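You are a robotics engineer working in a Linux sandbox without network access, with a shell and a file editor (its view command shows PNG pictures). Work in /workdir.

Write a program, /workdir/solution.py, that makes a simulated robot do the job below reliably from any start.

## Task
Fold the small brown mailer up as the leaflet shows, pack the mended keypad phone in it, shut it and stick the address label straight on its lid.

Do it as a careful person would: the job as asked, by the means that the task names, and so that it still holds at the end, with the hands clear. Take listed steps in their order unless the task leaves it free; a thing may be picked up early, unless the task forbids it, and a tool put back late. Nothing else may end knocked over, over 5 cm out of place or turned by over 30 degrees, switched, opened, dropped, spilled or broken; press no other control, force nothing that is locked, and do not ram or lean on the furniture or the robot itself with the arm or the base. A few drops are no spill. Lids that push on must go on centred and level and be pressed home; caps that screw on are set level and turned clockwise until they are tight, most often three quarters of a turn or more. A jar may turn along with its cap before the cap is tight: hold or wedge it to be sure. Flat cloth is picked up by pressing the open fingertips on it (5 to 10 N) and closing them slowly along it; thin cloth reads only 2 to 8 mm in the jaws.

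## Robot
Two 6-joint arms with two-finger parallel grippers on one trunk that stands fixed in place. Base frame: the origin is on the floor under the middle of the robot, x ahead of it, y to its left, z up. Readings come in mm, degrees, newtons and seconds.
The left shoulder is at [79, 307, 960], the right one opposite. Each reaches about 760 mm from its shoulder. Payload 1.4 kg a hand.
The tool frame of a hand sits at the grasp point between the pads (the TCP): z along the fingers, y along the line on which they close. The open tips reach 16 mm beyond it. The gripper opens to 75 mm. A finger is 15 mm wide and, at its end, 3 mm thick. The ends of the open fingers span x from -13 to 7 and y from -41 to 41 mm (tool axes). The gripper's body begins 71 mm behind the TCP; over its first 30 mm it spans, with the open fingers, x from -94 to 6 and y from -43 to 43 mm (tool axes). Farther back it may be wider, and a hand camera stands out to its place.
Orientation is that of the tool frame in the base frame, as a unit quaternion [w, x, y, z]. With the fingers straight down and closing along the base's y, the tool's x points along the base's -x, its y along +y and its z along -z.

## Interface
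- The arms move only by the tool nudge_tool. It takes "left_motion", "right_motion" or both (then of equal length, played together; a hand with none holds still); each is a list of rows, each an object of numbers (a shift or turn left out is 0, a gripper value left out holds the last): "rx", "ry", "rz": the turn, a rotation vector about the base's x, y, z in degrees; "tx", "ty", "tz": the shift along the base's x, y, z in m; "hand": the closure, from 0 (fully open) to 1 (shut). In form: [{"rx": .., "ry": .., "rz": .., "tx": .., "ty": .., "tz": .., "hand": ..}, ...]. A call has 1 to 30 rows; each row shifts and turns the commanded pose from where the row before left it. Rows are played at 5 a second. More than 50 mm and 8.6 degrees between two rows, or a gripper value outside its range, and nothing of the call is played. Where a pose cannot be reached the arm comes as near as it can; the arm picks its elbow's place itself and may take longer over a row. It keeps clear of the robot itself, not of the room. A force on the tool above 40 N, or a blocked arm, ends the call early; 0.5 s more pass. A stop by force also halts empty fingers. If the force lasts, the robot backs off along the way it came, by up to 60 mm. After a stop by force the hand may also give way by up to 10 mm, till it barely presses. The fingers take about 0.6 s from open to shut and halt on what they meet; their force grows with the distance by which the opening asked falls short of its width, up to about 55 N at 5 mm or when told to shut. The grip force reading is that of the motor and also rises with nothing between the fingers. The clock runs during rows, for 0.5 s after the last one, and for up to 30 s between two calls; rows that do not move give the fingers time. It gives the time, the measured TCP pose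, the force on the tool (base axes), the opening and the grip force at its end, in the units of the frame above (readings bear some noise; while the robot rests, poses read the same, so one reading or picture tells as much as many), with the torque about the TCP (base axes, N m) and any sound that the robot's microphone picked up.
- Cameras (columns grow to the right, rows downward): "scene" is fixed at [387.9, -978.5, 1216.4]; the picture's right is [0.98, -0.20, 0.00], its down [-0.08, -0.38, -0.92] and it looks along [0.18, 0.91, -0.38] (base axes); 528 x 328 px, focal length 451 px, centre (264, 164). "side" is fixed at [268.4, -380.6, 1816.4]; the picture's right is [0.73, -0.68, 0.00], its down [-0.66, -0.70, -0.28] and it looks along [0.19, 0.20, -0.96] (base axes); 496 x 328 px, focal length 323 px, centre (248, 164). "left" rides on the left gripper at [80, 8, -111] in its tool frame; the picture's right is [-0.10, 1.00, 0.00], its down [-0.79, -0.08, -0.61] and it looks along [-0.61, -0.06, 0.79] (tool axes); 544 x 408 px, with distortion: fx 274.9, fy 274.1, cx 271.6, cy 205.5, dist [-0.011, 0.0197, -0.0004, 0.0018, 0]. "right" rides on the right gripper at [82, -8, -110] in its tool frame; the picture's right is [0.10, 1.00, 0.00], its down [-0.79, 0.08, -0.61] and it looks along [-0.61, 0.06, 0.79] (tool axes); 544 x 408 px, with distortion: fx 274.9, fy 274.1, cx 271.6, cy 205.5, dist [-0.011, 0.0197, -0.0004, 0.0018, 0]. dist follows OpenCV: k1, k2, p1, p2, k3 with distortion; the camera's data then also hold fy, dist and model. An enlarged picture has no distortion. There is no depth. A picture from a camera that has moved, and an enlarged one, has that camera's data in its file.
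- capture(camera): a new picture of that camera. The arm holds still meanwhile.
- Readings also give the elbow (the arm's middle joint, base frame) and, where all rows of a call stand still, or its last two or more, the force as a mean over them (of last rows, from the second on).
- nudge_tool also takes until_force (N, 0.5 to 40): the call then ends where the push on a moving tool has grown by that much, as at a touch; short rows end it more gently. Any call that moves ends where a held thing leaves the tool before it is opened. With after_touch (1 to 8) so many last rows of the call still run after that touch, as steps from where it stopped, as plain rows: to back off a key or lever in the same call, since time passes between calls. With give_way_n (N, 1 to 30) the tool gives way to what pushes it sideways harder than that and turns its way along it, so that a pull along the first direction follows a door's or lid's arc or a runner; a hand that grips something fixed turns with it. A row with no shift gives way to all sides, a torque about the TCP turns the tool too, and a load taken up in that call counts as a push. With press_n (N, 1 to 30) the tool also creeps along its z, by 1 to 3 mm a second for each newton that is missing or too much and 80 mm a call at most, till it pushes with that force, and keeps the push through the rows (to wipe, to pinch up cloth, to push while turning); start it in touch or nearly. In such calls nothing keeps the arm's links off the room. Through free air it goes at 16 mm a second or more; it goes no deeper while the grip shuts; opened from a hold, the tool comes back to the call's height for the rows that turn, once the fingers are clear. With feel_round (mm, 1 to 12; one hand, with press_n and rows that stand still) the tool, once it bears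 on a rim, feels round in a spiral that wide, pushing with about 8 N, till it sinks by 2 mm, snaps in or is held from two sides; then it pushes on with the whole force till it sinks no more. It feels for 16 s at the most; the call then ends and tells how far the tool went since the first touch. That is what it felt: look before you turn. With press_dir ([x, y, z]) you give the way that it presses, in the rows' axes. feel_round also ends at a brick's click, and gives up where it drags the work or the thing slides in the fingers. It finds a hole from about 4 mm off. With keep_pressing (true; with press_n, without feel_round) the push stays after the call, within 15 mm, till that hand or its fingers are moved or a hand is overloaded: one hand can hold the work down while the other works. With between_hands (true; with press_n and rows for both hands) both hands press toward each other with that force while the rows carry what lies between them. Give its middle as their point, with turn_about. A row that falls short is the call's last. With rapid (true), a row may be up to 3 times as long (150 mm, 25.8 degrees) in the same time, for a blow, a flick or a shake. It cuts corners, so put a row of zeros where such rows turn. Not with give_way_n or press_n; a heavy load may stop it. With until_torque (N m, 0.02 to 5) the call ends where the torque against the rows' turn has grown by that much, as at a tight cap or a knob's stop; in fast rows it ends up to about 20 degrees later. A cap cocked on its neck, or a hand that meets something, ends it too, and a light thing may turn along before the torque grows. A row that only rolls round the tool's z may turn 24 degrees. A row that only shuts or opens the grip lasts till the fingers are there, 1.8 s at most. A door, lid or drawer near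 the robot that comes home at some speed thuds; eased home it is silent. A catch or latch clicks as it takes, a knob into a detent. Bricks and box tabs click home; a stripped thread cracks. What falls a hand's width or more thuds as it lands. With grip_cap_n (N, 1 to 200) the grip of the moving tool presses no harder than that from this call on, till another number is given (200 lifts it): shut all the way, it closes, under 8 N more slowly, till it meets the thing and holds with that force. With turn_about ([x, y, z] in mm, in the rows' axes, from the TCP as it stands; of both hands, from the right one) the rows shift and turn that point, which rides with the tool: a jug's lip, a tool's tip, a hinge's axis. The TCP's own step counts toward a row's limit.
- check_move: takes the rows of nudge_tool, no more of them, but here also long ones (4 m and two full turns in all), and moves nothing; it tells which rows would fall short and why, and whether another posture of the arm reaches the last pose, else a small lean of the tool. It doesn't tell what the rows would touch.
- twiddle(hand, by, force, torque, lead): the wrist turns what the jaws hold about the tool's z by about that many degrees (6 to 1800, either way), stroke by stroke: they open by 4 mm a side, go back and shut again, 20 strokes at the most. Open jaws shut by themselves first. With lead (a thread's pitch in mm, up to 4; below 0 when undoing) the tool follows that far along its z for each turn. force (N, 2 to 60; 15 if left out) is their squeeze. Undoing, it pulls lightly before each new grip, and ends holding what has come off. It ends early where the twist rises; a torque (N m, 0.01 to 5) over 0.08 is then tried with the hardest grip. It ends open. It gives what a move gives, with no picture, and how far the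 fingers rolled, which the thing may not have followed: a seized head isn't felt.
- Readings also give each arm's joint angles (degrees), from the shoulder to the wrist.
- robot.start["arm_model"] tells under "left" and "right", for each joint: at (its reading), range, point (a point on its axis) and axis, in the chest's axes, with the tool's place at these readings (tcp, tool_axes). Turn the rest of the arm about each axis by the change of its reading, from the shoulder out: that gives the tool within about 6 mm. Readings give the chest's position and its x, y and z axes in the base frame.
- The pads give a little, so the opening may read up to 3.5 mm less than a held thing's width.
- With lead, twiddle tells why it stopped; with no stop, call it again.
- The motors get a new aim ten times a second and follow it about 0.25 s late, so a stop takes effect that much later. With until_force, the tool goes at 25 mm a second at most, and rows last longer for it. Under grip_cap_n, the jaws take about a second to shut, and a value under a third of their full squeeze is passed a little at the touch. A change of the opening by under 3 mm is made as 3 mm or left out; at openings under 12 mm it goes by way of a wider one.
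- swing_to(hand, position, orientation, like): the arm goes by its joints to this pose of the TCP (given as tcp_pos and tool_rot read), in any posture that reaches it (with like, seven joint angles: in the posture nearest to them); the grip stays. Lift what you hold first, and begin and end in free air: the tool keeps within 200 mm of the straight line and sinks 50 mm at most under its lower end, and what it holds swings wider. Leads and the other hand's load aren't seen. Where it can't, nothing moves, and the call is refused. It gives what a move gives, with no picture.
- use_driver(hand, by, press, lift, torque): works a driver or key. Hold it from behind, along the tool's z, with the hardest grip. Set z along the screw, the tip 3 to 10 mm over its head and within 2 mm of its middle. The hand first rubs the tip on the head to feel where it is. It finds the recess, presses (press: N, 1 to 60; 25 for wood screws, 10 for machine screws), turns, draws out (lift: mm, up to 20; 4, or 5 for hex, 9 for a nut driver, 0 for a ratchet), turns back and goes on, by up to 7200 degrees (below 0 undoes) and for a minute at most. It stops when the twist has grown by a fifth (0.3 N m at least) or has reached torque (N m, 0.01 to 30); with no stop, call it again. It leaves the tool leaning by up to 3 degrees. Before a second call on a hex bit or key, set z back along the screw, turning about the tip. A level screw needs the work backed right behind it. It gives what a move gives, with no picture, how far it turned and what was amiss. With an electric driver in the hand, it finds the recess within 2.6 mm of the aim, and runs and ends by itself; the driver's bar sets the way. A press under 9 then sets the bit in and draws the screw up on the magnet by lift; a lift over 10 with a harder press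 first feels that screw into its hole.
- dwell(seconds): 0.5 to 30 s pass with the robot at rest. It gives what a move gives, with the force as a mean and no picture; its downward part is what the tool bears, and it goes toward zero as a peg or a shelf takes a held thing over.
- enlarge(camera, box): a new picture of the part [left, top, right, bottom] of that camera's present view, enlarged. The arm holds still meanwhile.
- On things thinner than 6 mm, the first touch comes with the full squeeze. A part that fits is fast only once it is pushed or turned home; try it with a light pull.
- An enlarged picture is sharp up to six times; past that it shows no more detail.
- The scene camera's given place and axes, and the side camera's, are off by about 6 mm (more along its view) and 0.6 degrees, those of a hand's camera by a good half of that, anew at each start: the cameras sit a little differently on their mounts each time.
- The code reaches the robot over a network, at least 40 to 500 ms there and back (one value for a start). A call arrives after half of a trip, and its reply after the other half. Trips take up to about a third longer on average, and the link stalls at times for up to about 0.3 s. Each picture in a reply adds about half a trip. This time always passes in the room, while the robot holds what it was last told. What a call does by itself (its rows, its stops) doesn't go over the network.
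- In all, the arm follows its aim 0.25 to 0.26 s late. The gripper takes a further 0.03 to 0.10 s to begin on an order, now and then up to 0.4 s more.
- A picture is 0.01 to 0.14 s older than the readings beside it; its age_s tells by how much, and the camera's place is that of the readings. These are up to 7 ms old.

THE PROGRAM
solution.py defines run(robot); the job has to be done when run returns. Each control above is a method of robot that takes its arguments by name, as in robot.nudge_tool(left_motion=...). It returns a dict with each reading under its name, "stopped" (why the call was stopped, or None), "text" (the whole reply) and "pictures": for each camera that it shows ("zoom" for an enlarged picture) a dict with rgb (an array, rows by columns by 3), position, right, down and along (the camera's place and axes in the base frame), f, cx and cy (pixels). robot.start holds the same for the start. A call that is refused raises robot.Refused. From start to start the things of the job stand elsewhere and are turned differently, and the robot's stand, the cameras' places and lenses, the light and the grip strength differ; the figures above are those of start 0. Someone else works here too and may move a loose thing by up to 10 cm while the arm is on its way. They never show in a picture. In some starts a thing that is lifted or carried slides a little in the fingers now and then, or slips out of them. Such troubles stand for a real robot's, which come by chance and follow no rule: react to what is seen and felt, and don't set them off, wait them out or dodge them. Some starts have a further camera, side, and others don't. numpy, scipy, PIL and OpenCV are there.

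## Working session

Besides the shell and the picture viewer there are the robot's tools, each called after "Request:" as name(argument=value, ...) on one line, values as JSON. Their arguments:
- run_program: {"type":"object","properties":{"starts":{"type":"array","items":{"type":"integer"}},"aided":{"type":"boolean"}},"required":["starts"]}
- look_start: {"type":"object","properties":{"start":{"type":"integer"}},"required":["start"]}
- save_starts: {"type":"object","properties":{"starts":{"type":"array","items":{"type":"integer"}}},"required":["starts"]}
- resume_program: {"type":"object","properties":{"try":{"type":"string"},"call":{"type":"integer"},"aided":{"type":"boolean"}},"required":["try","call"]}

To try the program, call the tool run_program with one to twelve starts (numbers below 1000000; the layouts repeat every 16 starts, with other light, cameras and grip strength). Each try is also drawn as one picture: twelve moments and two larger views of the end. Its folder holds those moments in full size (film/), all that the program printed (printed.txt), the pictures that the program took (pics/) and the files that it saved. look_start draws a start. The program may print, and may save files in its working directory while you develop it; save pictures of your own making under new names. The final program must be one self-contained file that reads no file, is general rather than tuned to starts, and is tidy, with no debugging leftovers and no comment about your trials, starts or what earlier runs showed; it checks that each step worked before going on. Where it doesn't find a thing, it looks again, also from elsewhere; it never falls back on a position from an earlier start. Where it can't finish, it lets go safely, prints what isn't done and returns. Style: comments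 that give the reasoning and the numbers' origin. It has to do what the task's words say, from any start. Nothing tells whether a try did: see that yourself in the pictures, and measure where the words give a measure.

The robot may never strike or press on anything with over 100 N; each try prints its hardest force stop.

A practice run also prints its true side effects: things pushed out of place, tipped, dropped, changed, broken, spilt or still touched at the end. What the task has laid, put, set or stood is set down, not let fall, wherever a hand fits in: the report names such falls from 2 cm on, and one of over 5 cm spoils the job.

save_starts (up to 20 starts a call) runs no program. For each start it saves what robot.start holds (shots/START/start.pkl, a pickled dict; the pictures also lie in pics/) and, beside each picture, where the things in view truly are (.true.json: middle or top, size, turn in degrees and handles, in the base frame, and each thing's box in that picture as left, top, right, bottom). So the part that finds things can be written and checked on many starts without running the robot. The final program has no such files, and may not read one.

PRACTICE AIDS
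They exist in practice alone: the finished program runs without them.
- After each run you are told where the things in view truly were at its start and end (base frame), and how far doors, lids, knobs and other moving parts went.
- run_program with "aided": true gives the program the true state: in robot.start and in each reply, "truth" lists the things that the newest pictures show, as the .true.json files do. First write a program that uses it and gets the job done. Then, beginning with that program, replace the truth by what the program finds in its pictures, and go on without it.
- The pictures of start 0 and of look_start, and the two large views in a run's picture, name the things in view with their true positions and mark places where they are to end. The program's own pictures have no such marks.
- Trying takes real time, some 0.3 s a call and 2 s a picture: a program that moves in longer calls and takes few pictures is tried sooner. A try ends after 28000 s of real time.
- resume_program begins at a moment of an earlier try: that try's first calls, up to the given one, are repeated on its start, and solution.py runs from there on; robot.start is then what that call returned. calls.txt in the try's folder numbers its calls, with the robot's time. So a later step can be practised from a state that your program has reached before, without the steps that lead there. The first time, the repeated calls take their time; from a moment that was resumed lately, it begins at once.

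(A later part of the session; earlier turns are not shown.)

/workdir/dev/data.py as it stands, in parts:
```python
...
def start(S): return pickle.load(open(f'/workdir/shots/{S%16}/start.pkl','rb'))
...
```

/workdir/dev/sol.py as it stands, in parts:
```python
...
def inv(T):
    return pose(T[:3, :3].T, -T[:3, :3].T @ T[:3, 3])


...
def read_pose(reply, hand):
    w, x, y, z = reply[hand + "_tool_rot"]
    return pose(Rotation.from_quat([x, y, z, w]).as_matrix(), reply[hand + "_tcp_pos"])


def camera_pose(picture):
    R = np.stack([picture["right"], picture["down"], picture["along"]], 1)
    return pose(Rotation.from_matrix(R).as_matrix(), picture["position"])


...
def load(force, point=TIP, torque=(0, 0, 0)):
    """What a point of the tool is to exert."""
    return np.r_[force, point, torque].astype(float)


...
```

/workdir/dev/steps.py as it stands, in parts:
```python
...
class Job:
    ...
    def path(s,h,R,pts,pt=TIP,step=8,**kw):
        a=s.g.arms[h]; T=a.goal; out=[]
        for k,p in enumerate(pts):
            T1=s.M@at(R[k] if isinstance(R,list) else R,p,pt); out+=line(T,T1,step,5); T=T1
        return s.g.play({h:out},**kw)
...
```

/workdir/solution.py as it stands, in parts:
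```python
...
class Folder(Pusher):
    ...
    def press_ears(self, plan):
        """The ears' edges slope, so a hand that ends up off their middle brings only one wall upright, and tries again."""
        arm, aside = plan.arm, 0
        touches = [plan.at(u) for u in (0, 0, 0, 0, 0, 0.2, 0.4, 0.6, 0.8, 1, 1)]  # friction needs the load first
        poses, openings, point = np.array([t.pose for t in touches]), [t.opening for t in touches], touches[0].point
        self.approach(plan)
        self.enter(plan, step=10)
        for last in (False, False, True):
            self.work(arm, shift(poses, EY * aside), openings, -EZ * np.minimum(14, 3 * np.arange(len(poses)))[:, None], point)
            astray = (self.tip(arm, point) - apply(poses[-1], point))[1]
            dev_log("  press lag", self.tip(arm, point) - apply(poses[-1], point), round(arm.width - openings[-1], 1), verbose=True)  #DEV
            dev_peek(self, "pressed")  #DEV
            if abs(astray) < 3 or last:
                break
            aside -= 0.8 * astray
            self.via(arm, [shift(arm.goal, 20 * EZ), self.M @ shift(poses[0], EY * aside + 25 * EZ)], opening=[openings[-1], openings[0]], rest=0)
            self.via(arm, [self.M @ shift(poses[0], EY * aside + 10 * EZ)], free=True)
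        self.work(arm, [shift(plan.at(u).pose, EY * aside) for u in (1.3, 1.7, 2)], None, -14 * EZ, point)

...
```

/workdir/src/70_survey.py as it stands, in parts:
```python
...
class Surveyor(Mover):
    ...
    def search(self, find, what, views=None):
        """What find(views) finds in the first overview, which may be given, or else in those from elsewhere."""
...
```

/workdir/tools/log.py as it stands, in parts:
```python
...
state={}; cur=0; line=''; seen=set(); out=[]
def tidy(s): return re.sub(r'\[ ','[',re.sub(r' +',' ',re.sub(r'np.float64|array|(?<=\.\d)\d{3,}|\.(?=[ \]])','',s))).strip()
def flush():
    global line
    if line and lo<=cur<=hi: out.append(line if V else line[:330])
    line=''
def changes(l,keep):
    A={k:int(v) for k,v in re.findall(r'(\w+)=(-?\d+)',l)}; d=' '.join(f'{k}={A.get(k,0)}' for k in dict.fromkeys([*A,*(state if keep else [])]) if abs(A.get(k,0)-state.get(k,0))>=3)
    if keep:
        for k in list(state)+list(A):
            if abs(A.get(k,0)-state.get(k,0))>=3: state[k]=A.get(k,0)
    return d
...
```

```bash
cd /workdir; diff runs/077_start17/solution.py runs/079_start28/solution.py | grep '^[<>]' | grep -v DEV | wc -l; diff runs/077_start17/solution.py runs/079_start28/solution.py | grep '^[<>]' | grep -v DEV | grep -n -i "ear\|friction\|GIVE\|SERVO\|HOME\|def " | cut -c1-150 | head -40; grep -h -B1 -A0 "~ pressed" runs/079_start*/verbose.txt runs/081_start*/verbose.txt | grep -v "^--" | sed 's/ L[a-z]*=[-0-9]*//g; s/ R[a-z]*=[-0-9]*//g; s/lid=[-0-9]*//' | paste - - | sed 's/  */ /g; s/press lag//; s/~ pressed #[0-9]* \[[^]]*\]//' | cut -c1-70
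```

```text
571
7:> def spread_out(points, places, z):
12:> def side_creases(side, *angles):
13:>     """Names the angles of a side's outer wall, wall top, inner wall and two ears."""
14:>     return {LETTER[side] + name: angle for name, angle in zip(("out", "top", "in", "fear", "bear"), angles)}
21:> def latched(angles, side):
31:> def apart(a, b):
38:>     def card_gaps(self, points, angles):
60:<             routes += [(start, a, (a + b) / 2 - (near, arm.side * out, 0, 0, 0, 0), b, end)
61:<                        for out in (0, 80, 160) for near in (0, 90)]
62:>             routes += [(start, a, a + (b - a) * np.repeat([0.5, turn], 3) - (near, arm.side * out, 0, 0, 0, 0), b, end)
63:>                        for turn in (0.5, 0, 1) for out in (0, 80, 160) for near in (0, 80, 150)]
69:<     def __init__(self, picture, T, white=None):
71:>     def __init__(self, picture, T):
82:<     def brown(self):
97:<     """The bench's near edge (x) and left edge (y), and the pose of the leaflet's foot (None if it is not seen).
98:>     """The bench's near edge (x) and left edge (y), and the pose of the leaflet's foot; None if that is not seen.
99:<     return near, left, foot if score > 0.3 else None
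100:>     return (near, left, foot) if score > 0.3 else None
101:< def find_label(views):
103:> def find_label(views, doubt=0.01):
111:> def panel_tables():
124:> def hangs_on(name, crease):
133:> def panel_poses(M, angles):
137:> def contour(view, F):
150:>     nearest, numbers = np.full(len(k), np.inf), np.arange(len(F))[:, None]
154:>         nearest = np.minimum(nearest, np.where((OWNER[j, i] == numbers) & (RIM_PANEL[k] != numbers), t, np.inf).min(0))
155:>     behind = (nearest - 1) * np.linalg.norm(rays, axis=1)
163:> def edge_strength(view, edge, steps):
164:>     """How clearly the picture has each edge at these pixel steps outward, from 0 to about 1."""
170:> def agreement(views, M, angles):
184:> def lid_down(angles):
189:> def boxed_in(angles):
191:>     names = [LETTER[side] + name for side in LETTER if latched(angles, side) for name in ("top", "in", "fear", "bear")]
195:> def refine(views, M, angles, expected, reaches):
196:>     """Moves the mailer, its creases and a little the cameras onto the nearest edges. Gives M, angles and the share found."""
207:>             near = np.maximum(strength - 0.6 * strength[np.arange(len(best)), best, None], 0) * (np.abs(steps - steps[best, None]) < 2)
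208:>             errors.append(near @ steps / (near.sum(1) + 1e-9) - wide * edge.free)
232:> def locate(views, M, angles, far, turn):
247:> def trials(angles, name):
254:>         if name == letter + "out" and min(angles[letter + "fear"], angles[letter + "bear"]) > 60:
  [-4.1 7.9 11.7] 1.3464694796126722	  back=93 front=83
  [-2.5 -1. 6.3] 2.4464694796126736	  back=93 front=83
  [-2.1 6.8 8.3] -0.5565736430763764	  back=92 front=82
  [-2.3 -1.6 7.5] 0.46268770044574126	  back=92 front=84
  [-0.9 -0.1 6.4] -1.7968726366082528	  back=91
  [-2. 2.1 6.6] -1.361085969105197	  back=91
  [-2.9 3.6 7.1] -1.0340516096875483	  back=93 front=81
  [-4. 0.2 8.8] 2.3659483903124503	  back=93 front=84
  [-1.4 2.7 6.6] 1.4235746616241691	  back=82 front=87
  [-1.8 -3.6 6.8] -0.6764253383758287	  back=92 front=83
  [-2.7 -2.1 7. ] 0.12357466162416841	  back=93 front=84
  [-2.5 -0.5 7.2] 0.09043223616717455	  back=92 front=83
  [-3.7 -2.8 7.1] 0.7178014163527457	  back=90 front=85
  [-4.3 -1.3 7.4] -0.7821985836472543	  back=93 front=81
  [-1.4 0.8 5.8] -1.4809494126918494	  back=93 front=85
  [-2.8 -3.1 6.9] 1.2880464225849337	  back=86 front=84
  [-3.3 14.9 7.3] 5.4880464225849295	  back=67 front=84
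  [-2.7 3. 7.5] 3.9880464225849295	  back=69 front=84
  [-1.7 2.9 5.4] -1.8	  back=93 front=82
  [-3.2 16.7 14. ] -0.0	  back=70 front=84
  [-1.8 -6.1 6.7] 1.7	  back=84 front=91
  [-1.4 -5.4 8.7] 2.4	  back=92 front=84
  [-1.4 0.2 6.7] -0.5	  back=90 front=85
  [-3.2 2.5 6.4] -0.7	  back=85 front=87
  [-5.7 1.3 7. ] -0.0	  back=93 front=82
  [0.5 0.3 4.9] -0.9	  back=87 front=85
  [12.3 -0.7 -1.5] -1.0	  back=86
```

```bash
cd /workdir; for d in runs/077_start* runs/081_start*; do f=$d/verbose.txt; [ -f $f ] || continue; python3 - "$f" <<'E'
import sys,re
f=sys.argv[1]; out=None
for l in open(f,errors='ignore'):
    if l.startswith('>>'):
        if out and len(out)>1: print(*out)
        out=[f.split('/')[1].replace('start','')] if 'roll_side -1' in l else None
    elif out is not None:
        m=re.match(r'\s+~ (\w+)',l)
        g=lambda k:(re.search(r' %s=(-?\d+)'%k,l) or [0,'?'])[1]
        if m and m[1] in('guided','upright','squeezed') and len(out)<6: out.append('%s:%s,%s,%s'%(m[1][:2],g('Lout'),g('Ltop'),g('Lin')))
if out and len(out)>1: print(*out)
E
done | cut -c1-120; sed -n '/def look(/,/^$/p' src/60_tracking.py src/70_survey.py; sed -n '/^def locate/,/^def trials/p;/^def read_mailer/,/^$/p' src/60_tracking.py
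```

```text
077_17 gu:90,24,108 up:90,35,129 sq:91,57,123
077_21 gu:87,59,65 up:89,65,101 sq:90,62,118
077_24 gu:90,36,88 up:90,39,127 sq:91,56,123
077_27 gu:90,59,70 up:89,70,100 sq:90,70,110
077_31 gu:90,22,108 up:90,36,128 sq:91,56,123
081_11 gu:90,32,87 up:90,36,129 sq:91,53,125
081_32 gu:90,28,102 up:91,33,131 sq:91,52,126 sq:91,59,121 sq:90,60,120
081_32 gu:84,41,92 up:90,51,121 sq:91,58,122 sq:90,60,119 sq:90,62,118
081_32 gu:84,9,109 up:90,21,121 sq:91,53,125 sq:90,60,119 sq:90,61,119
081_34 gu:90,88,34 up:90,99,58 sq:90,89,71
081_41 gu:90,53,51 up:90,61,109 sq:90,62,118 sq:90,53,122 sq:90,44,123
081_41 gu:85,28,100 up:90,41,120 sq:91,55,124 sq:90,56,120 sq:90,64,116
    def look(self):
        """Reads the mailer's place and creases anew. If it is not where it was, the search widens to the whole bench."""
        for attempt, like in enumerate(2 * [(27, 55, 335), (15, 80, 350)]):
            if attempt == 2:
                self.M = locate(self.overview(*OVERVIEWS[0]), level(450, 50, -90), self.angles, 330, 180)
            # Only from low down does a lid that is not quite shut stand out against the bench.
            views = self.close_views(*((50, 85, 310) if self.angles["lid"] > 60 and attempt == 0 else like))
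            reading = read_mailer(views, self.M, self.angles, 50, 24)
            if reading.share < 0.9:
                reading = max(reading, read_mailer(views, self.M, self.angles, 140, 72), key=lambda r: r.share)
            moved = np.linalg.norm(reading.M[:3, 3] - self.M[:3, 3])
            dev_look(self, views, reading)  #DEV
            if reading.share > 0.7:
                self.M, self.angles = reading.M, reading.angles
            if reading.share > (0.7 if attempt else 0.85) and moved < 70:
                return views
        raise Lost("the mailer cannot be made out")
def locate(views, M, angles, far, turn):
    """The place within `far` mm and `turn` degrees of M where the least of the card would show as something else."""
    grid = ground_grid((0, 73), (192, 168), 0, 16).reshape(-1, 3)
    points = np.vstack([apply(F, grid[PANELS[name].outline.distance(grid) < 0]) for name, F in frames(angles).items()])
    images = [cv2.GaussianBlur(np.minimum(view.card, 0.2), (0, 0), 2) for view in views]
    best, spans = xy_yaw(M), np.array([far, far, turn], float)
    while spans[0] > 5:
        steps = np.stack(np.meshgrid(*(np.linspace(-s, s, 2 * max(2, int(s / p)) + 1) for s, p in zip(spans, (20, 20, 8)))), -1)
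        places = best + steps.reshape(-1, 3)
        scores = np.concatenate([sum(view.seen_from_above(image, spread_out(points, some, TABLE + CARD)).sum(1)
                                     for view, image in zip(views, images)) for some in np.array_split(places, len(places) // 100)])
        best, spans = places[scores.argmax()], np.minimum(spans / 2.5, (16, 16, 6))
    return level(*best)


def trials(angles, name):
def read_mailer(views, M, expected, far, turn):
    """The mailer's place and creases, and the share of its outline that the pictures bear out."""
    def merit(angles):  # a crease leaves what is expected of it only for 30 pixels of edge, so hidden ones stay
        return agreement(views, M, angles) - sum(min(2 * abs(angles[name] - expected[name]), 30) for name in CREASES)
```

```bash
cd /workdir; awk '/^>> /{f=($2=="prop_back")} f' runs/081_start19/verbose.txt | grep -v "viewpoint\|phone seen\|anchored" | cut -c1-230 | head -34; grep -h -c ">> prop_back" runs/07[6-9]_start*/verbose.txt runs/081_start*/verbose.txt | tr '\n' ' '; ls -d runs/07[6-9]_start* runs/081_start* | sed 's/runs.//; s/_start/_/' | tr '\n' ' '
```

```text
>> prop_back @240
  plan __init__ left [ 63   4 -11  65  -5   4] Lwing 3 Lin 12 lid 15
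  plan plan_hold right [ 25 -84  15  47   0] trunk 11 bench 25 reach 83
  plan plan_hold right [-25  14  36  28   0] front 10 lid 10 tuck 19
  plan carry_phone left [5 6 0] trunk 0 front 24 bench 26
  plan __init__ left [ 63   4 -11  65  -5   4] Lwing 3 Lin 12 lid 15
  plan plan_hold right [ 25 -84  15  47   0] trunk 11 bench 25 reach 83
  plan plan_hold right [-25  14  36  28   0] front 10 lid 10 tuck 19
  follow 53>66.3(3.0N e-13 p3) 70>76.7(0.6N e-7 p4)
[#257 t496 wall494 cpu72] [392.   8. -92.] q1.00  Lin=21 Rin=20 front=15
>> prop_back @292
  plan __init__ left [ 61   5 -15  67  -3   5] Lwing 3 Lin 12 lid 15
  plan plan_hold right [ 25 -84  15  45   0] trunk 23 bench 25 reach 86
  plan plan_hold right [-30  13  37  28   0] front 10 lid 11 bench 19
  plan __init__ left [ 65 -13   0  65 -15  -4] Lwing 3 bench 6 Lin 6
  plan plan_hold right [ 25 -84  14  48   1] trunk 10 bench 25 reach 79
  plan plan_hold right [-30  13  37  28   0] front 10 lid 11 bench 19
  plan __init__ left [ 65 -13   0  65 -15  -4] Lwing 3 bench 6 Lin 6
  plan plan_hold right [ 25 -84  15  45   0] trunk 15 bench 25 reach 90
  plan plan_hold right [-30  13  37  28   0] front 10 lid 11 bench 19
  plan __init__ left [ 65 -13   0  65 -15  -4] Lwing 3 bench 6 Lin 6
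  plan plan_hold right [ 25 -84  15  45   0] bench 25 trunk 46 reach 83
  plan plan_hold right [-30  13  37  28   0] front 10 lid 11 bench 19
  plan __init__ left [ 65 -13   0  65 -15  -4] Lwing 3 bench 6 Lin 6
  plan plan_hold right [ 25 -84  15  45   0] bench 25 trunk 46 reach 89
  plan plan_hold right [-30  13  37  28   0] front 10 lid 11 bench 19
  plan __init__ left [ 65 -13   0  65 -15  -4] Lwing 3 bench 6 Lin 6
  plan plan_hold right [ 25 -84  15  65   5] trunk 10 bench 25 reach 56
  plan plan_hold right [-30  13  37  28   0] front 10 lid 11 bench 19
  plan __init__ left [ 61   4 -11  66   0   5] Lwing 3 Lin 9 reach 13
  plan plan_hold right [ 25 -84  14  48   1] trunk 10 bench 25 reach 60
  plan plan_hold right [-30  13  37  28   0] front 10 lid 11 bench 19
  plan __init__ left [53 14  4 62  1  3] Lwing -4 Lin -3 reach -2
  plan plan_hold right [ 25 -84  12  67   5] trunk 10 bench 26 reach 81
1 1 0 1 1 1 1 1 1 1 1 0 0 1 1 1 1 1 1 1 1 4 1 2 1 076_0 076_11 076_2 076_4 076_6 076_8 077_17 077_21 077_24 077_27 077_31 078_19 078_23 078_26 078_28 078_30 079_19 079_23 079_28 079_29 081_11 081_19 081_32 081_34 081_41 
```

```bash
cd /workdir; awk '/^>> /{f=($2=="prop_back")} f' runs/081_start19/verbose.txt | grep "^>>\|follow\|note\|^\[" | cut -c1-200; echo; for r in 081_start34 079_start19 078_start19 081_start32 081_start11 081_start41; do echo $r; awk '/^>> /{f=($2=="prop_back")} f' runs/$r/verbose.txt | grep "follow\|note\|^\[" | cut -c1-150; done; sed -n '/^240 /,/^258 /p' runs/081_start19/calls.txt | tr '\n' ';' | cut -c1-600
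```

```text
>> prop_back @240
  follow 53>66.3(3.0N e-13 p3) 70>76.7(0.6N e-7 p4)
[#257 t496 wall494 cpu72] [392.   8. -92.] q1.00  Lin=21 Rin=20 front=15
>> prop_back @292
  note#301 stopped in row 7 (right hand): the force on the tool passed its limit at 40 N (the readings are from after the stop); the commanded pose is now the measured one
  follow 53>66.3(3.0N e-13 p4) 70>74.9(0.6N e-4 p3)
[#312 t621 wall646 cpu103] [400.  12. -93.] q0.87  Lin=21 Rin=21 back=-12(0!) front=12 lid=15
>> prop_back @383
  note#392 stopped in row 7 (right hand): the force on the tool passed its limit at 40 N (the readings are from after the stop); the commanded pose is now the measured one
  follow 53>67.2(3.0N e-15 p7) 70>74.9(0.6N e-5 p7)
[#403 t828 wall879 cpu167] [403.  13. -93.] q0.57 MERR [-1. -3.  1.] Lin=24 Rin=23(19!) front=22(16!) lid=31
[#407 t840 wall887 cpu171] [407.  13. -93.] q0.99  Lin=23 Rin=23 Rout=-4 back=-9(0!) front=13 lid=12
>> prop_back @442
  follow 53>66.3(3.0N e-14 p4) 70>79.3(0.6N e-9 p5)
[#459 t969 wall1040 cpu205] [404.   7. -93.] q0.86  Lbear=5(0!) Lin=24 Lwing=4 Rbear=4 Rin=23(19!) Rout=-4 back=-14(0!) front=14 lid=19

081_start34
  follow 53>62.9(3.0N e-10 p3) 70>72.4(0.5N e-2 p1)
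[#275 t572 wall594 cpu94] [389. 135. -70.] q1.00  Lin=20 Rin=26(20!) Rtop=-5(0!) front=15
  follow 53>38.8(3.0N e11 p10) 53>47.4(5.4N e4 p11) 70>74.1(6.5N e-4 p4)
[#403 t859 wall903 cpu156] [378. 111. -67.] q0.92  Lin=20 Rin=26 Rtop=-6 back=39 front=35
079_start19
  follow 53>37.1(3.0N e12 p12) 53>47.4(5.3N e3 p15) 70>68.9(6.1N e0 p10)
[#269 t561 wall619 cpu97] [398.  24. -85.] q0.90  Lin=26(19!) Ltop=-5(0!) Rin=19 back=39 front=31
078_start19
081_start32
  follow 53>35.4(3.0N e14 p13) 53>44(5.3N e6 p14) 70>70.6(7.1N e-1 p10)
[#195 t354 wall357 cpu54] [423. -15. -85.] q0.94  Lin=21 Rin=22 back=39 front=31
081_start11
  follow 53>37.1(3.0N e12 p13) 53>41.4(5.5N e8 p14) 70>74.1(7.8N e-4 p12)
[#194 t411 wall402 cpu54] [423.  -5. -88.] q0.91  Lin=22 Rin=20 back=39 front=31
081_start41
  follow 53>41.4(3.0N e10 p6) 70>66.3(5.5N e2 p13)
[#280 t561 wall539 cpu85] [416.  89. -87.] q0.90  Lin=18 Rin=18 back=37 front=31
240 460.7 s nudge_tool;241 465.0 s nudge_tool;242 467.8 s nudge_tool;243 470.1 s nudge_tool;244 471.3 s nudge_tool;245 473.9 s nudge_tool;246 477.1 s nudge_tool;247 479.2 s nudge_tool;248 480.8 s nudge_tool;249 483.1 s nudge_tool;250 484.5 s nudge_tool;251 485.7 s nudge_tool;252 488.9 s nudge_tool;253 491.3 s nudge_tool;254 495.5 s nudge_tool;255 495.7 s capture;256 496.1 s capture;257 500.0 s enlarge;258 502.5 s nudge_tool;
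```

```bash
cd /workdir; sed -n 1,42p src/88_stations.py | cut -c1-200; cat src/86_label.py
```

```text
# ---------------------------------------------------------------------------------------------------- making room
SLIDE_N, SLIDE_MU = 8, 0.4
DRAG_TURNS = [(15, -10, 15), (15, 0, 15), (24, 14, 55)]
HOME = np.array([410, 10, -88])  # x, y and yaw of the mailer that suit both arms in nearly all steps
RIMS = {name: edge_samples(panel.outline.points, 25)[0] for name, panel in PANELS.items()}
WORK_AREA = Outline(mirrored([(150, -115), (250, -65), (250, 170), (110, 260)]))  # where the hands come low


class Stager(Labeller):
    """Moves the mailer to where the next step has room, and the phone out of the way."""

    def leeway(self, places, ignore=()):
        """The mm that the mailer has to spare at places (x, y, yaw): to other things, and before it tips off the bench."""
        points = np.vstack([apply(F, RIMS[name]) for name, F in frames(self.angles).items()])
        points = spread_out(points, places, TABLE + CARD)
        gaps = [block_gap(points, block).min(-1) + 12 * (name == "trunk") for name, block in self.all_but(*ignore).items()]
        return np.min(gaps + [places[..., 0] - self.near - 60, self.left - 90 - places[..., 1]], 0)

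    def way(self, goal, ignore=()):
        """The best of many ways to slide the mailer to a place, each through two others; and its leeway."""
        rng, start, middle = np.random.default_rng(0), xy_yaw(self.M), np.array([0, 45, 0])

        def moved(places, sign):  # the blank needs least room when it turns about its middle
            return places + sign * (turned("ZX", places[..., 2], 0) @ middle)

        turn = wrap(goal[2] - start[2])
        ends = [moved(np.array([start, (*goal[:2], start[2] + t)]), 1) for t in (turn, turn - 360 * np.sign(turn))[:1 + (abs(turn) > 100)]]
        keys = np.repeat([np.linspace(*pair, 4) for pair in ends], 150, 0)
        keys[:, 1:3] += rng.normal(0, (45, 60, abs(turn) / 5), (len(keys), 2, 3)) * (np.arange(len(keys)) % 150 / 100)[:, None, None]
        t = np.linspace(0, 1, 7)[1:, None]
        ways = moved((keys[:, :-1, None] * (1 - t) + keys[:, 1:, None] * t).reshape(len(keys), -1, 3), -1)
        allowance = max(0, 15 - self.leeway(start, ignore)) * np.linspace(1, -1, ways.shape[1]).clip(0)  # to get out of a tight spot
        leeway = (self.leeway(ways, ignore) + allowance).min(1)
        lengths = np.linalg.norm(np.diff(keys, axis=1) * (1, 1, 2), axis=-1).sum(1)
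        k = np.argmax(np.minimum(leeway, 20) - lengths / 40)
        return np.vstack([start, ways[k]]), leeway[k]

    def slide(self, way):
        """Moves the mailer along the first part of a way, as far as the hands can turn with it."""
        way = way[:max(2, np.sum(np.maximum.accumulate(np.abs(way[:, 2] - way[0, 2])) < 80))]


# ---------------------------------------------------------------------------------------------------- the label
LABEL_PLACE = pose(None, (18, 1, LID_TOP))  # on the lid, as the leaflet draws it
LABEL_GRIP = np.array([0, 11 - LABEL[1] / 2, 0])  # the fingertips reach 11 mm in; the label overhangs by 25
DROOP = 6  # degrees that the label hangs lower than the fingers point


def label_grip(x, back=0, up=0):
    """The tool's pose at a level label, for x: its pitch, its yaw, and the side that the camera is on."""
    yaw = turned("ZX", x[..., 1], 0)
    return place(yaw @ hand_turn(1, vector(0, x[..., 0], np.where(x[..., 2] < 0, -90, 90))), LABEL_GRIP - yaw @ EY * back + EZ * up)


class Labeller(Packer):
    def stick_label(self):
        """One grip has to do for peeling the label off its feeder and for laying it on the lid."""
        arm = self.arms[1 if self.label[1, 3] < 60 else -1]
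        helper, blocks = self.arms[-arm.side], self.blocks

        def make(x):
            return np.stack([inv(self.M) @ self.label @ label_grip(x, *key) for key in ((45, 50), (8, 3), (-10, 90))]
                            + [LABEL_PLACE @ label_grip(x, *key) for key in ((-15, 85), (0, 10), (45, 45))], 1)

        self.blocks = self.all_but("label")
        try:
            path, x = self.best(arm, make, [57, 0, 0], [14, 50, 1], 20, touch=["lid"], pull=12)
        finally:
            self.blocks = blocks
        press = self.best(helper, lambda x: LABEL_PLACE @ place(hand_turn(helper.side, x[:, 2:]), lifted(x[:, :2]))[:, None],
                          [0, 20, 25, -5, 60], [18, 14, 30, 30, 70], 0, touch=["lid"], other=swept(arm, self.M @ path[4:], 20))[0][0]
        yield
        self.peel(arm, x)
        self.lay(arm, x, Hold(helper, press, 0, 6))
        self.dab(helper)

    def peel(self, arm, x):
        self.travel(arm, self.label @ label_grip(x, 45, 50), 26, cap=20, rest=2)
        seen = find_label([self.picture(arm)], 3)
        dev_log("  close-up", None if seen is None else diff(seen, self.label) * (1, 1, 1, 57, 57, 57))  #DEV
        if seen is None or np.linalg.norm(seen[:3, 3] - self.label[:3, 3]) > 20:
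            raise Failed("the label is not where it was")
        self.via(arm, [seen @ label_grip(x, *key) for key in ((36, 18), (16, 6), (0, 0))], step=7, free=True)
        self.exact(arm)
        self.stay(arm, 8, 0)
        dev_label(self, "gripped")  #DEV
        self.via(arm, [seen @ label_grip(x, *key) for key in ((0, 25), (-5, 45), (-10, 70), (-10, 100))], step=4)
        self.blocks = self.all_but("label")
        dev_label(self, "peeled")  #DEV

    def lay(self, arm, x, press):
        """Sets the label's far end on the lid, lowers the rest, and lets go while the other hand presses on it."""
        ahead, slope = rot(EZ, x[1]) @ EY, 90 - x[0] + DROOP
        far = LABEL_GRIP + ahead * ((lifted(rectangle(*LABEL)) - LABEL_GRIP) @ ahead).max()

        def sloping(angle, up=0):  # the label, tipped about its far end
            return shift(self.M @ LABEL_PLACE @ about(far, np.cross(EZ, ahead), angle), EZ * up)

        held = inv(label_grip(x)) @ about(LABEL_GRIP, np.cross(EZ, ahead), slope)
        self.travel(arm, sloping(slope, 35) @ inv(held))
        held = self.label_in_hand(arm, held)
        dev_label(self, "looked at")  #DEV
        T = sloping(slope, 2) @ inv(held)
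        grip = apply(inv(held), TIP)
        self.via(arm, [shift(T, 5 * EZ)], free=True)
        self.exact(arm)
        dev_label(self, "over")  #DEV
        path = [place(T[:3, :3], apply(sloping(angle, 2), grip)) for angle in np.linspace(slope, 6, 4)]
        self.via(arm, path, step=4)
        dev_label(self, "laid")  #DEV
        self.hold(press)
        back = self.M[:3, :3] @ -ahead
        self.stay(arm, 3, 14)
        self.via(arm, [shift(path[-1], 30 * back)], step=3, rest=0)
        dev_label(self, "let go")  #DEV
        self.via(arm, [shift(path[-1], 45 * back + 45 * EZ)], step=12, rest=0)
        self.unhold(press.arm)
        self.travel(arm, self.parking(arm.side), 0, rest=0)

    def label_in_hand(self, arm, held):
        """The label's pose in the tool's frame, as the other hand sees it."""
        helper, L = self.arms[-arm.side], arm.pose() @ held

        def make(x):
            return L @ pose(from_rotvec(x[3:] * RAD), x[:3])

        for like in ([15, 95, 230], [30, 70, 260]):
            self.travel(helper, self.viewpoint(helper, L[:3, 3], like, self.standing(arm)), 0, rest=2)
            x, share = fit_label([self.picture(helper)], make, np.zeros(6), [5, 5, 3, 4, 2, 6], (16, 10, 6, 4, 3))
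            dev_log("  in hand", x, round(share, 2))  #DEV
            if share > 0.5:
                return inv(arm.pose()) @ make(x)
        raise Failed("the label is not in the hand")

    def label_on_lid(self, views):
        """How far the label lies off its place (X, Y and yaw), or None if the lid does not show it."""
        lid = self.M @ frames(self.angles)["lid"] @ inv(frames({"back": 90, "lid": 90})["lid"]) @ LABEL_PLACE
        x, share = fit_label(views, lambda x: lid @ level(*x), np.zeros(4), [10, 10, 10, 2], (16, 10, 6, 4, 3))
        dev_log("  on lid", x, round(share, 2))  #DEV
        white = [view.sample(view.warmth, view.project(apply(lid @ level(*x), lifted(rectangle(40, 70))))) < 0.2 for view in views]
        return x[:3] if share > 0.3 and np.mean(white) > 0.7 else None

    def dab(self, arm):
        """Presses the label on all over, from the end that stuck first. Wiping would drag the light parcel along."""
        def make(x):
            return LABEL_PLACE @ place(hand_turn(arm.side, vector(0, x[:, :1], 0)), [(0, 36, 0), (0, -37, 0)])

        ends = self.best(arm, make, [10], [20], 46, touch=["lid"])[0]
        self.travel(arm, self.M @ shift(ends[0], 40 * EZ), 16, cap=20, rest=0)
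        self.via(arm, [self.M @ shift(ends[0], 12 * EZ)], step=14, free=True)
        spots = np.linspace(*ends, 5)
        for opening, row in ((16, spots), (46, spots[::-1])):
            self.work(arm, [shift(T, up * EZ) for T in row for up in (12, 5, 1, 0, 0, 0, 12)], opening,
                      [-force * EZ for T in row for force in (0, 0, 3, 7, 7, 7, 0)], rest=0)
        dev_label(self, "dabbed")  #DEV
        self.unhold(arm)
```

```bash
cd /workdir; for d in runs/07[5-9]_start* runs/081_start*; do grep -q "in hand" $d/verbose.txt 2>/dev/null || continue; echo "== $d"; awk '/^>> /{f=($2=="stick_label")} f' $d/verbose.txt | grep "close-up\|in hand\|on lid\|~ \|plan stick" | sed "s/'centre': //; s/'yaw'://; s/'tilt'://; s/  */ /g; s/np.float64//g" | cut -c1-130 | grep -v "~ gripped\|~ peeled\|let go" | tail -9; done 2>/dev/null | tail -64
```

```text
== runs/077_start24
 plan stick_label right [56 -1 0] feeder 9 tuck 9 front 10
 plan stick_label left [ 0 20 25 -5 60] back 16 Lin 17 Lwing 17
 plan stick_label right [56 -1 0] feeder 9 tuck 9 front 10
 plan stick_label left [ 0 20 25 -5 60] back 16 Lin 17 Lwing 17
 close-up [-5.4 1.5 5.8 0. 0. 0.4]
 in hand [ 0. -0.6 2.4 -0.3 0. -0.2] 0.84
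 ~ over #646 [416. 4. -85.] label {[428.0, -14.0, 822.0], -85.0, 41} True 0.3
 ~ laid #648 [416. 4. -85.] label {[421.0, -15.0, 798.0], -86.0, 2} True 0.3
 ~ dabbed #664 [415. 4. -85.] label {[418.0, -16.0, 789.0], -86.0, 2} True 0.0
== runs/077_start27
 plan stick_label right [57 0 0] tuck 9 feeder 9 front 10
 plan stick_label left [ 0 20 25 -5 60] back 16 Lin 17 Lwing 17
 plan stick_label right [57 0 0] tuck 9 feeder 9 front 10
 plan stick_label left [ 0 20 25 -5 60] back 16 Lin 17 Lwing 17
 close-up [ 7.3 -1.1 -7.1 0. 0. 0.3]
 in hand [ 3.2 0.8 1.6 -0.6 0.9 -0.2] 0.84
 ~ over #604 [397. 5. -90.] label {[407.0, -14.0, 821.0], -90.0, 39} True 0.2
 ~ laid #606 [397. 5. -90.] label {[400.0, -13.0, 796.0], -90.0, 2} True 0.2
 ~ dabbed #622 [396. 5. -91.] label {[397.0, -13.0, 789.0], -90.0, 3} True 0.0
== runs/077_start31
 plan stick_label right [56 -3 0] feeder 9 front 10 reach 10
 plan stick_label left [ 0 20 25 -5 60] back 15 Lwing 17 Lin 17
 plan stick_label right [56 -3 0] feeder 9 front 10 reach 10
 plan stick_label left [ 0 20 25 -5 60] back 15 Lwing 17 Lin 17
 close-up [ 7.5 0.9 -6.5 0. 0. 0.4]
 in hand [ 2.9 -0.6 0.4 0.1 -0.6 -3. ] 0.92
 ~ over #677 [407. 88. -80.] label {[422.0, 75.0, 823.0], -80.0, 41} True 0.2
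 ~ laid #679 [406. 88. -80.] label {[411.0, 72.0, 798.0], -80.0, 4} True 0.2
 ~ dabbed #695 [405. 87. -80.] label {[408.0, 72.0, 789.0], -80.0, 3} True 0.0
== runs/078_start26
 plan stick_label right [57 0 0] tuck 7 feeder 9 front 10
 plan stick_label left [ 0 20 25 -5 60] back 15 Lin 17 Lwing 17
 plan stick_label right [57 0 0] tuck 7 feeder 9 front 10
 plan stick_label left [ 0 20 25 -5 60] back 15 Lin 17 Lwing 17
 close-up [-5.7 -0.7 1.6 0. 0. 0.5]
 in hand [-0.7 0.9 2. -0.7 0.6 -0.7] 0.85
 on lid [-0.3 2.8 0.7 0.2] 0.56
== runs/078_start30
 plan stick_label right [52 16 0] tuck 7 reach 7 feeder 7
 plan stick_label left [ 0 20 25 -5 60] back 15 Lin 17 Lwing 17
 plan stick_label right [52 16 0] tuck 7 reach 7 feeder 7
 plan stick_label left [ 0 20 25 -5 60] back 15 Lin 17 Lwing 17
 close-up [ 6.6 0.3 -3.9 0. 0. 0.1]
 in hand [ 1.3 -0.4 -0.8 -5.6 0.6 -0.4] 0.77
 on lid [-2.8 -0.2 3.5 0.4] 0.56
== runs/079_start28
 plan stick_label right [57 0 0] tuck 8 feeder 9 front 10
 plan stick_label left [ 0 20 25 -5 60] back 15 Lwing 16 Lin 17
 plan stick_label right [57 0 0] tuck 8 feeder 9 front 10
 plan stick_label left [ 0 20 25 -5 60] back 15 Lwing 16 Lin 17
 close-up [-1.9 -1.6 0.4 0. 0. 0.4]
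 in hand [ 2.5 2.1 1.9 -0. 0.3 -0.4] 0.89
 on lid [-2.6 2.9 -0.4 -1.3] 0.58
== runs/081_start11
 plan stick_label right [57 0 0] tuck 7 feeder 9 front 10
 plan stick_label left [ 0 19 27 -4 63] Lwing 15 back 15 Lin 17
 close-up [-2.3 -0.7 1.4 0. 0. 0.6]
 in hand [ 1.2 -3.6 1.1 -0.8 0.7 -0.5] 0.82
 ~ looked at #555 [422. -21. -92.] label {[430.0, -36.0, 852.0], -92.0, 40} True 0.6
 ~ over #558 [422. -21. -92.] label {[435.0, -43.0, 820.0], -92.0, 39} True 0.6
 ~ laid #560 [422. -21. -92.] label {[427.0, -43.0, 796.0], -92.0, 2} True 0.6
 ~ dabbed #576 [421. -21. -92.] label {[424.0, -43.0, 789.0], -92.0, 3} True 0.0
 on lid [ 2.2 6.9 -0.1 -0.6] 0.66
```

```bash
cd /workdir; for r in 080_start34 080_start37; do ls runs/$r/pics/*.png | tail -7 | xargs -n1 basename | tr '\n' ' '; echo; done; python3 - <<'E'
import json,glob,numpy as np,pickle,sys
sys.path.insert(0,'/workdir/dev')
import sol
st=pickle.load(open('/workdir/shots/0/start.pkl','rb'))
for r in ('080_start34','080_start37'):
    for f in sorted(glob.glob(f'/workdir/runs/{r}/pics/*.json'))[-5:]:
        p=json.load(open(f)); h='left' if 'left' in f else 'right'
        if 'zoom' in f or 'position' not in p: print(f[-14:],list(p)); continue
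        mount=sol.inv(sol.read_pose(st,h))@sol.camera_pose(st['pictures'][h]); T=sol.camera_pose(p)@sol.inv(mount); z=T[:3,2]
        print(r,f.split('/')[-1],T[:3,3].round(),'finger azimuth %.0f pitch %.0f'%(np.degrees(np.arctan2(z[1],z[0])),np.degrees(np.arccos(-z[2]))))
E
sed -n '/^def fit_label/,/^def \|^class /p' src/55_things.py | head -40 | cut -c1-190; sed -n '/def viewpoint/,/^$/p' src/*.py | cut -c1-190
```

```text
776_right.png 789_left.png 790_right.png 793_right.png 799_left.png 821_left.png 822_right.png 
560_right.png 593_left.png 594_right.png 597_right.png 605_left.png 624_left.png 625_right.png 
080_start34 790_right.json [399. -74. 886.] finger azimuth 85 pitch 51
080_start34 793_right.json [ 273. -287.  883.] finger azimuth -22 pitch 44
080_start34 799_left.json [417.  80. 976.] finger azimuth -97 pitch 19
080_start34 821_left.json [387. 225. 875.] finger azimuth -86 pitch 49
080_start34 822_right.json [397. -65. 882.] finger azimuth 86 pitch 51
080_start37 594_right.json [ 395. -158.  879.] finger azimuth 87 pitch 51
080_start37 597_right.json [ 395. -393.  864.] finger azimuth 9 pitch 52
080_start37 605_left.json [415. -14. 959.] finger azimuth -92 pitch 23
080_start37 624_left.json [398. 142. 882.] finger azimuth -85 pitch 52
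080_start37 625_right.json [ 397. -158.  881.] finger azimuth 87 pitch 51
def fit_label(views, make, x, spread, reaches=(10, 6, 4, 3)):
    """Moves the label's outline make(x) onto its edges in the pictures; `spread` is how well x is known already.

    Gives x and the share of the outline that was found where the fit has it.
    """
    (points, along), start = edge_samples(rectangle(*LABEL), 3), np.r_[x, 0.0]
    images = [unprinted(view, 7) for view in views]
    x = start  # its last number lets the blur of the pictures widen the outline
    for reach in reaches:
        L, edges = make(x[:-1]), []
        for view, image in zip(views, images):
            found, normal, height = view.edges(image, apply(L, points), along @ L[:3, :3].T, reach, past_dark=True)
            edges.append((view, points[height > 12], found[height > 12], normal[height > 12]))

        def misfit(x):
            return np.concatenate([((view.project(apply(make(x[:-1]), p)) - found) * normal).sum(1) + x[-1]
                                   for view, p, found, normal in edges] + [(x - start) / np.r_[spread, 0.3] * 0.5])

        fit = least_squares(misfit, x, loss="cauchy", f_scale=reach / 6)
        x = fit.x
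    return x[:-1], (np.abs(fit.fun[:-len(x)]) < 1.5).sum() / len(points) / len(views)


def find_label(views, doubt=0.01):
    def viewpoint(self, arm, target, like, other=()):
        """A pose that has the target in the upper part of the picture, above the fingers. like: hand_tilt and distance."""
        def make(x):
            R = AHEAD @ hand_tilt(arm.side, x[:, 0], x[:, 1])
            camera = target - R @ (-sin(15), 0, cos(15)) * x[:, 2:]
            return inv(self.M) @ place(R, camera, arm.mount[:3, 3])[:, None]
```

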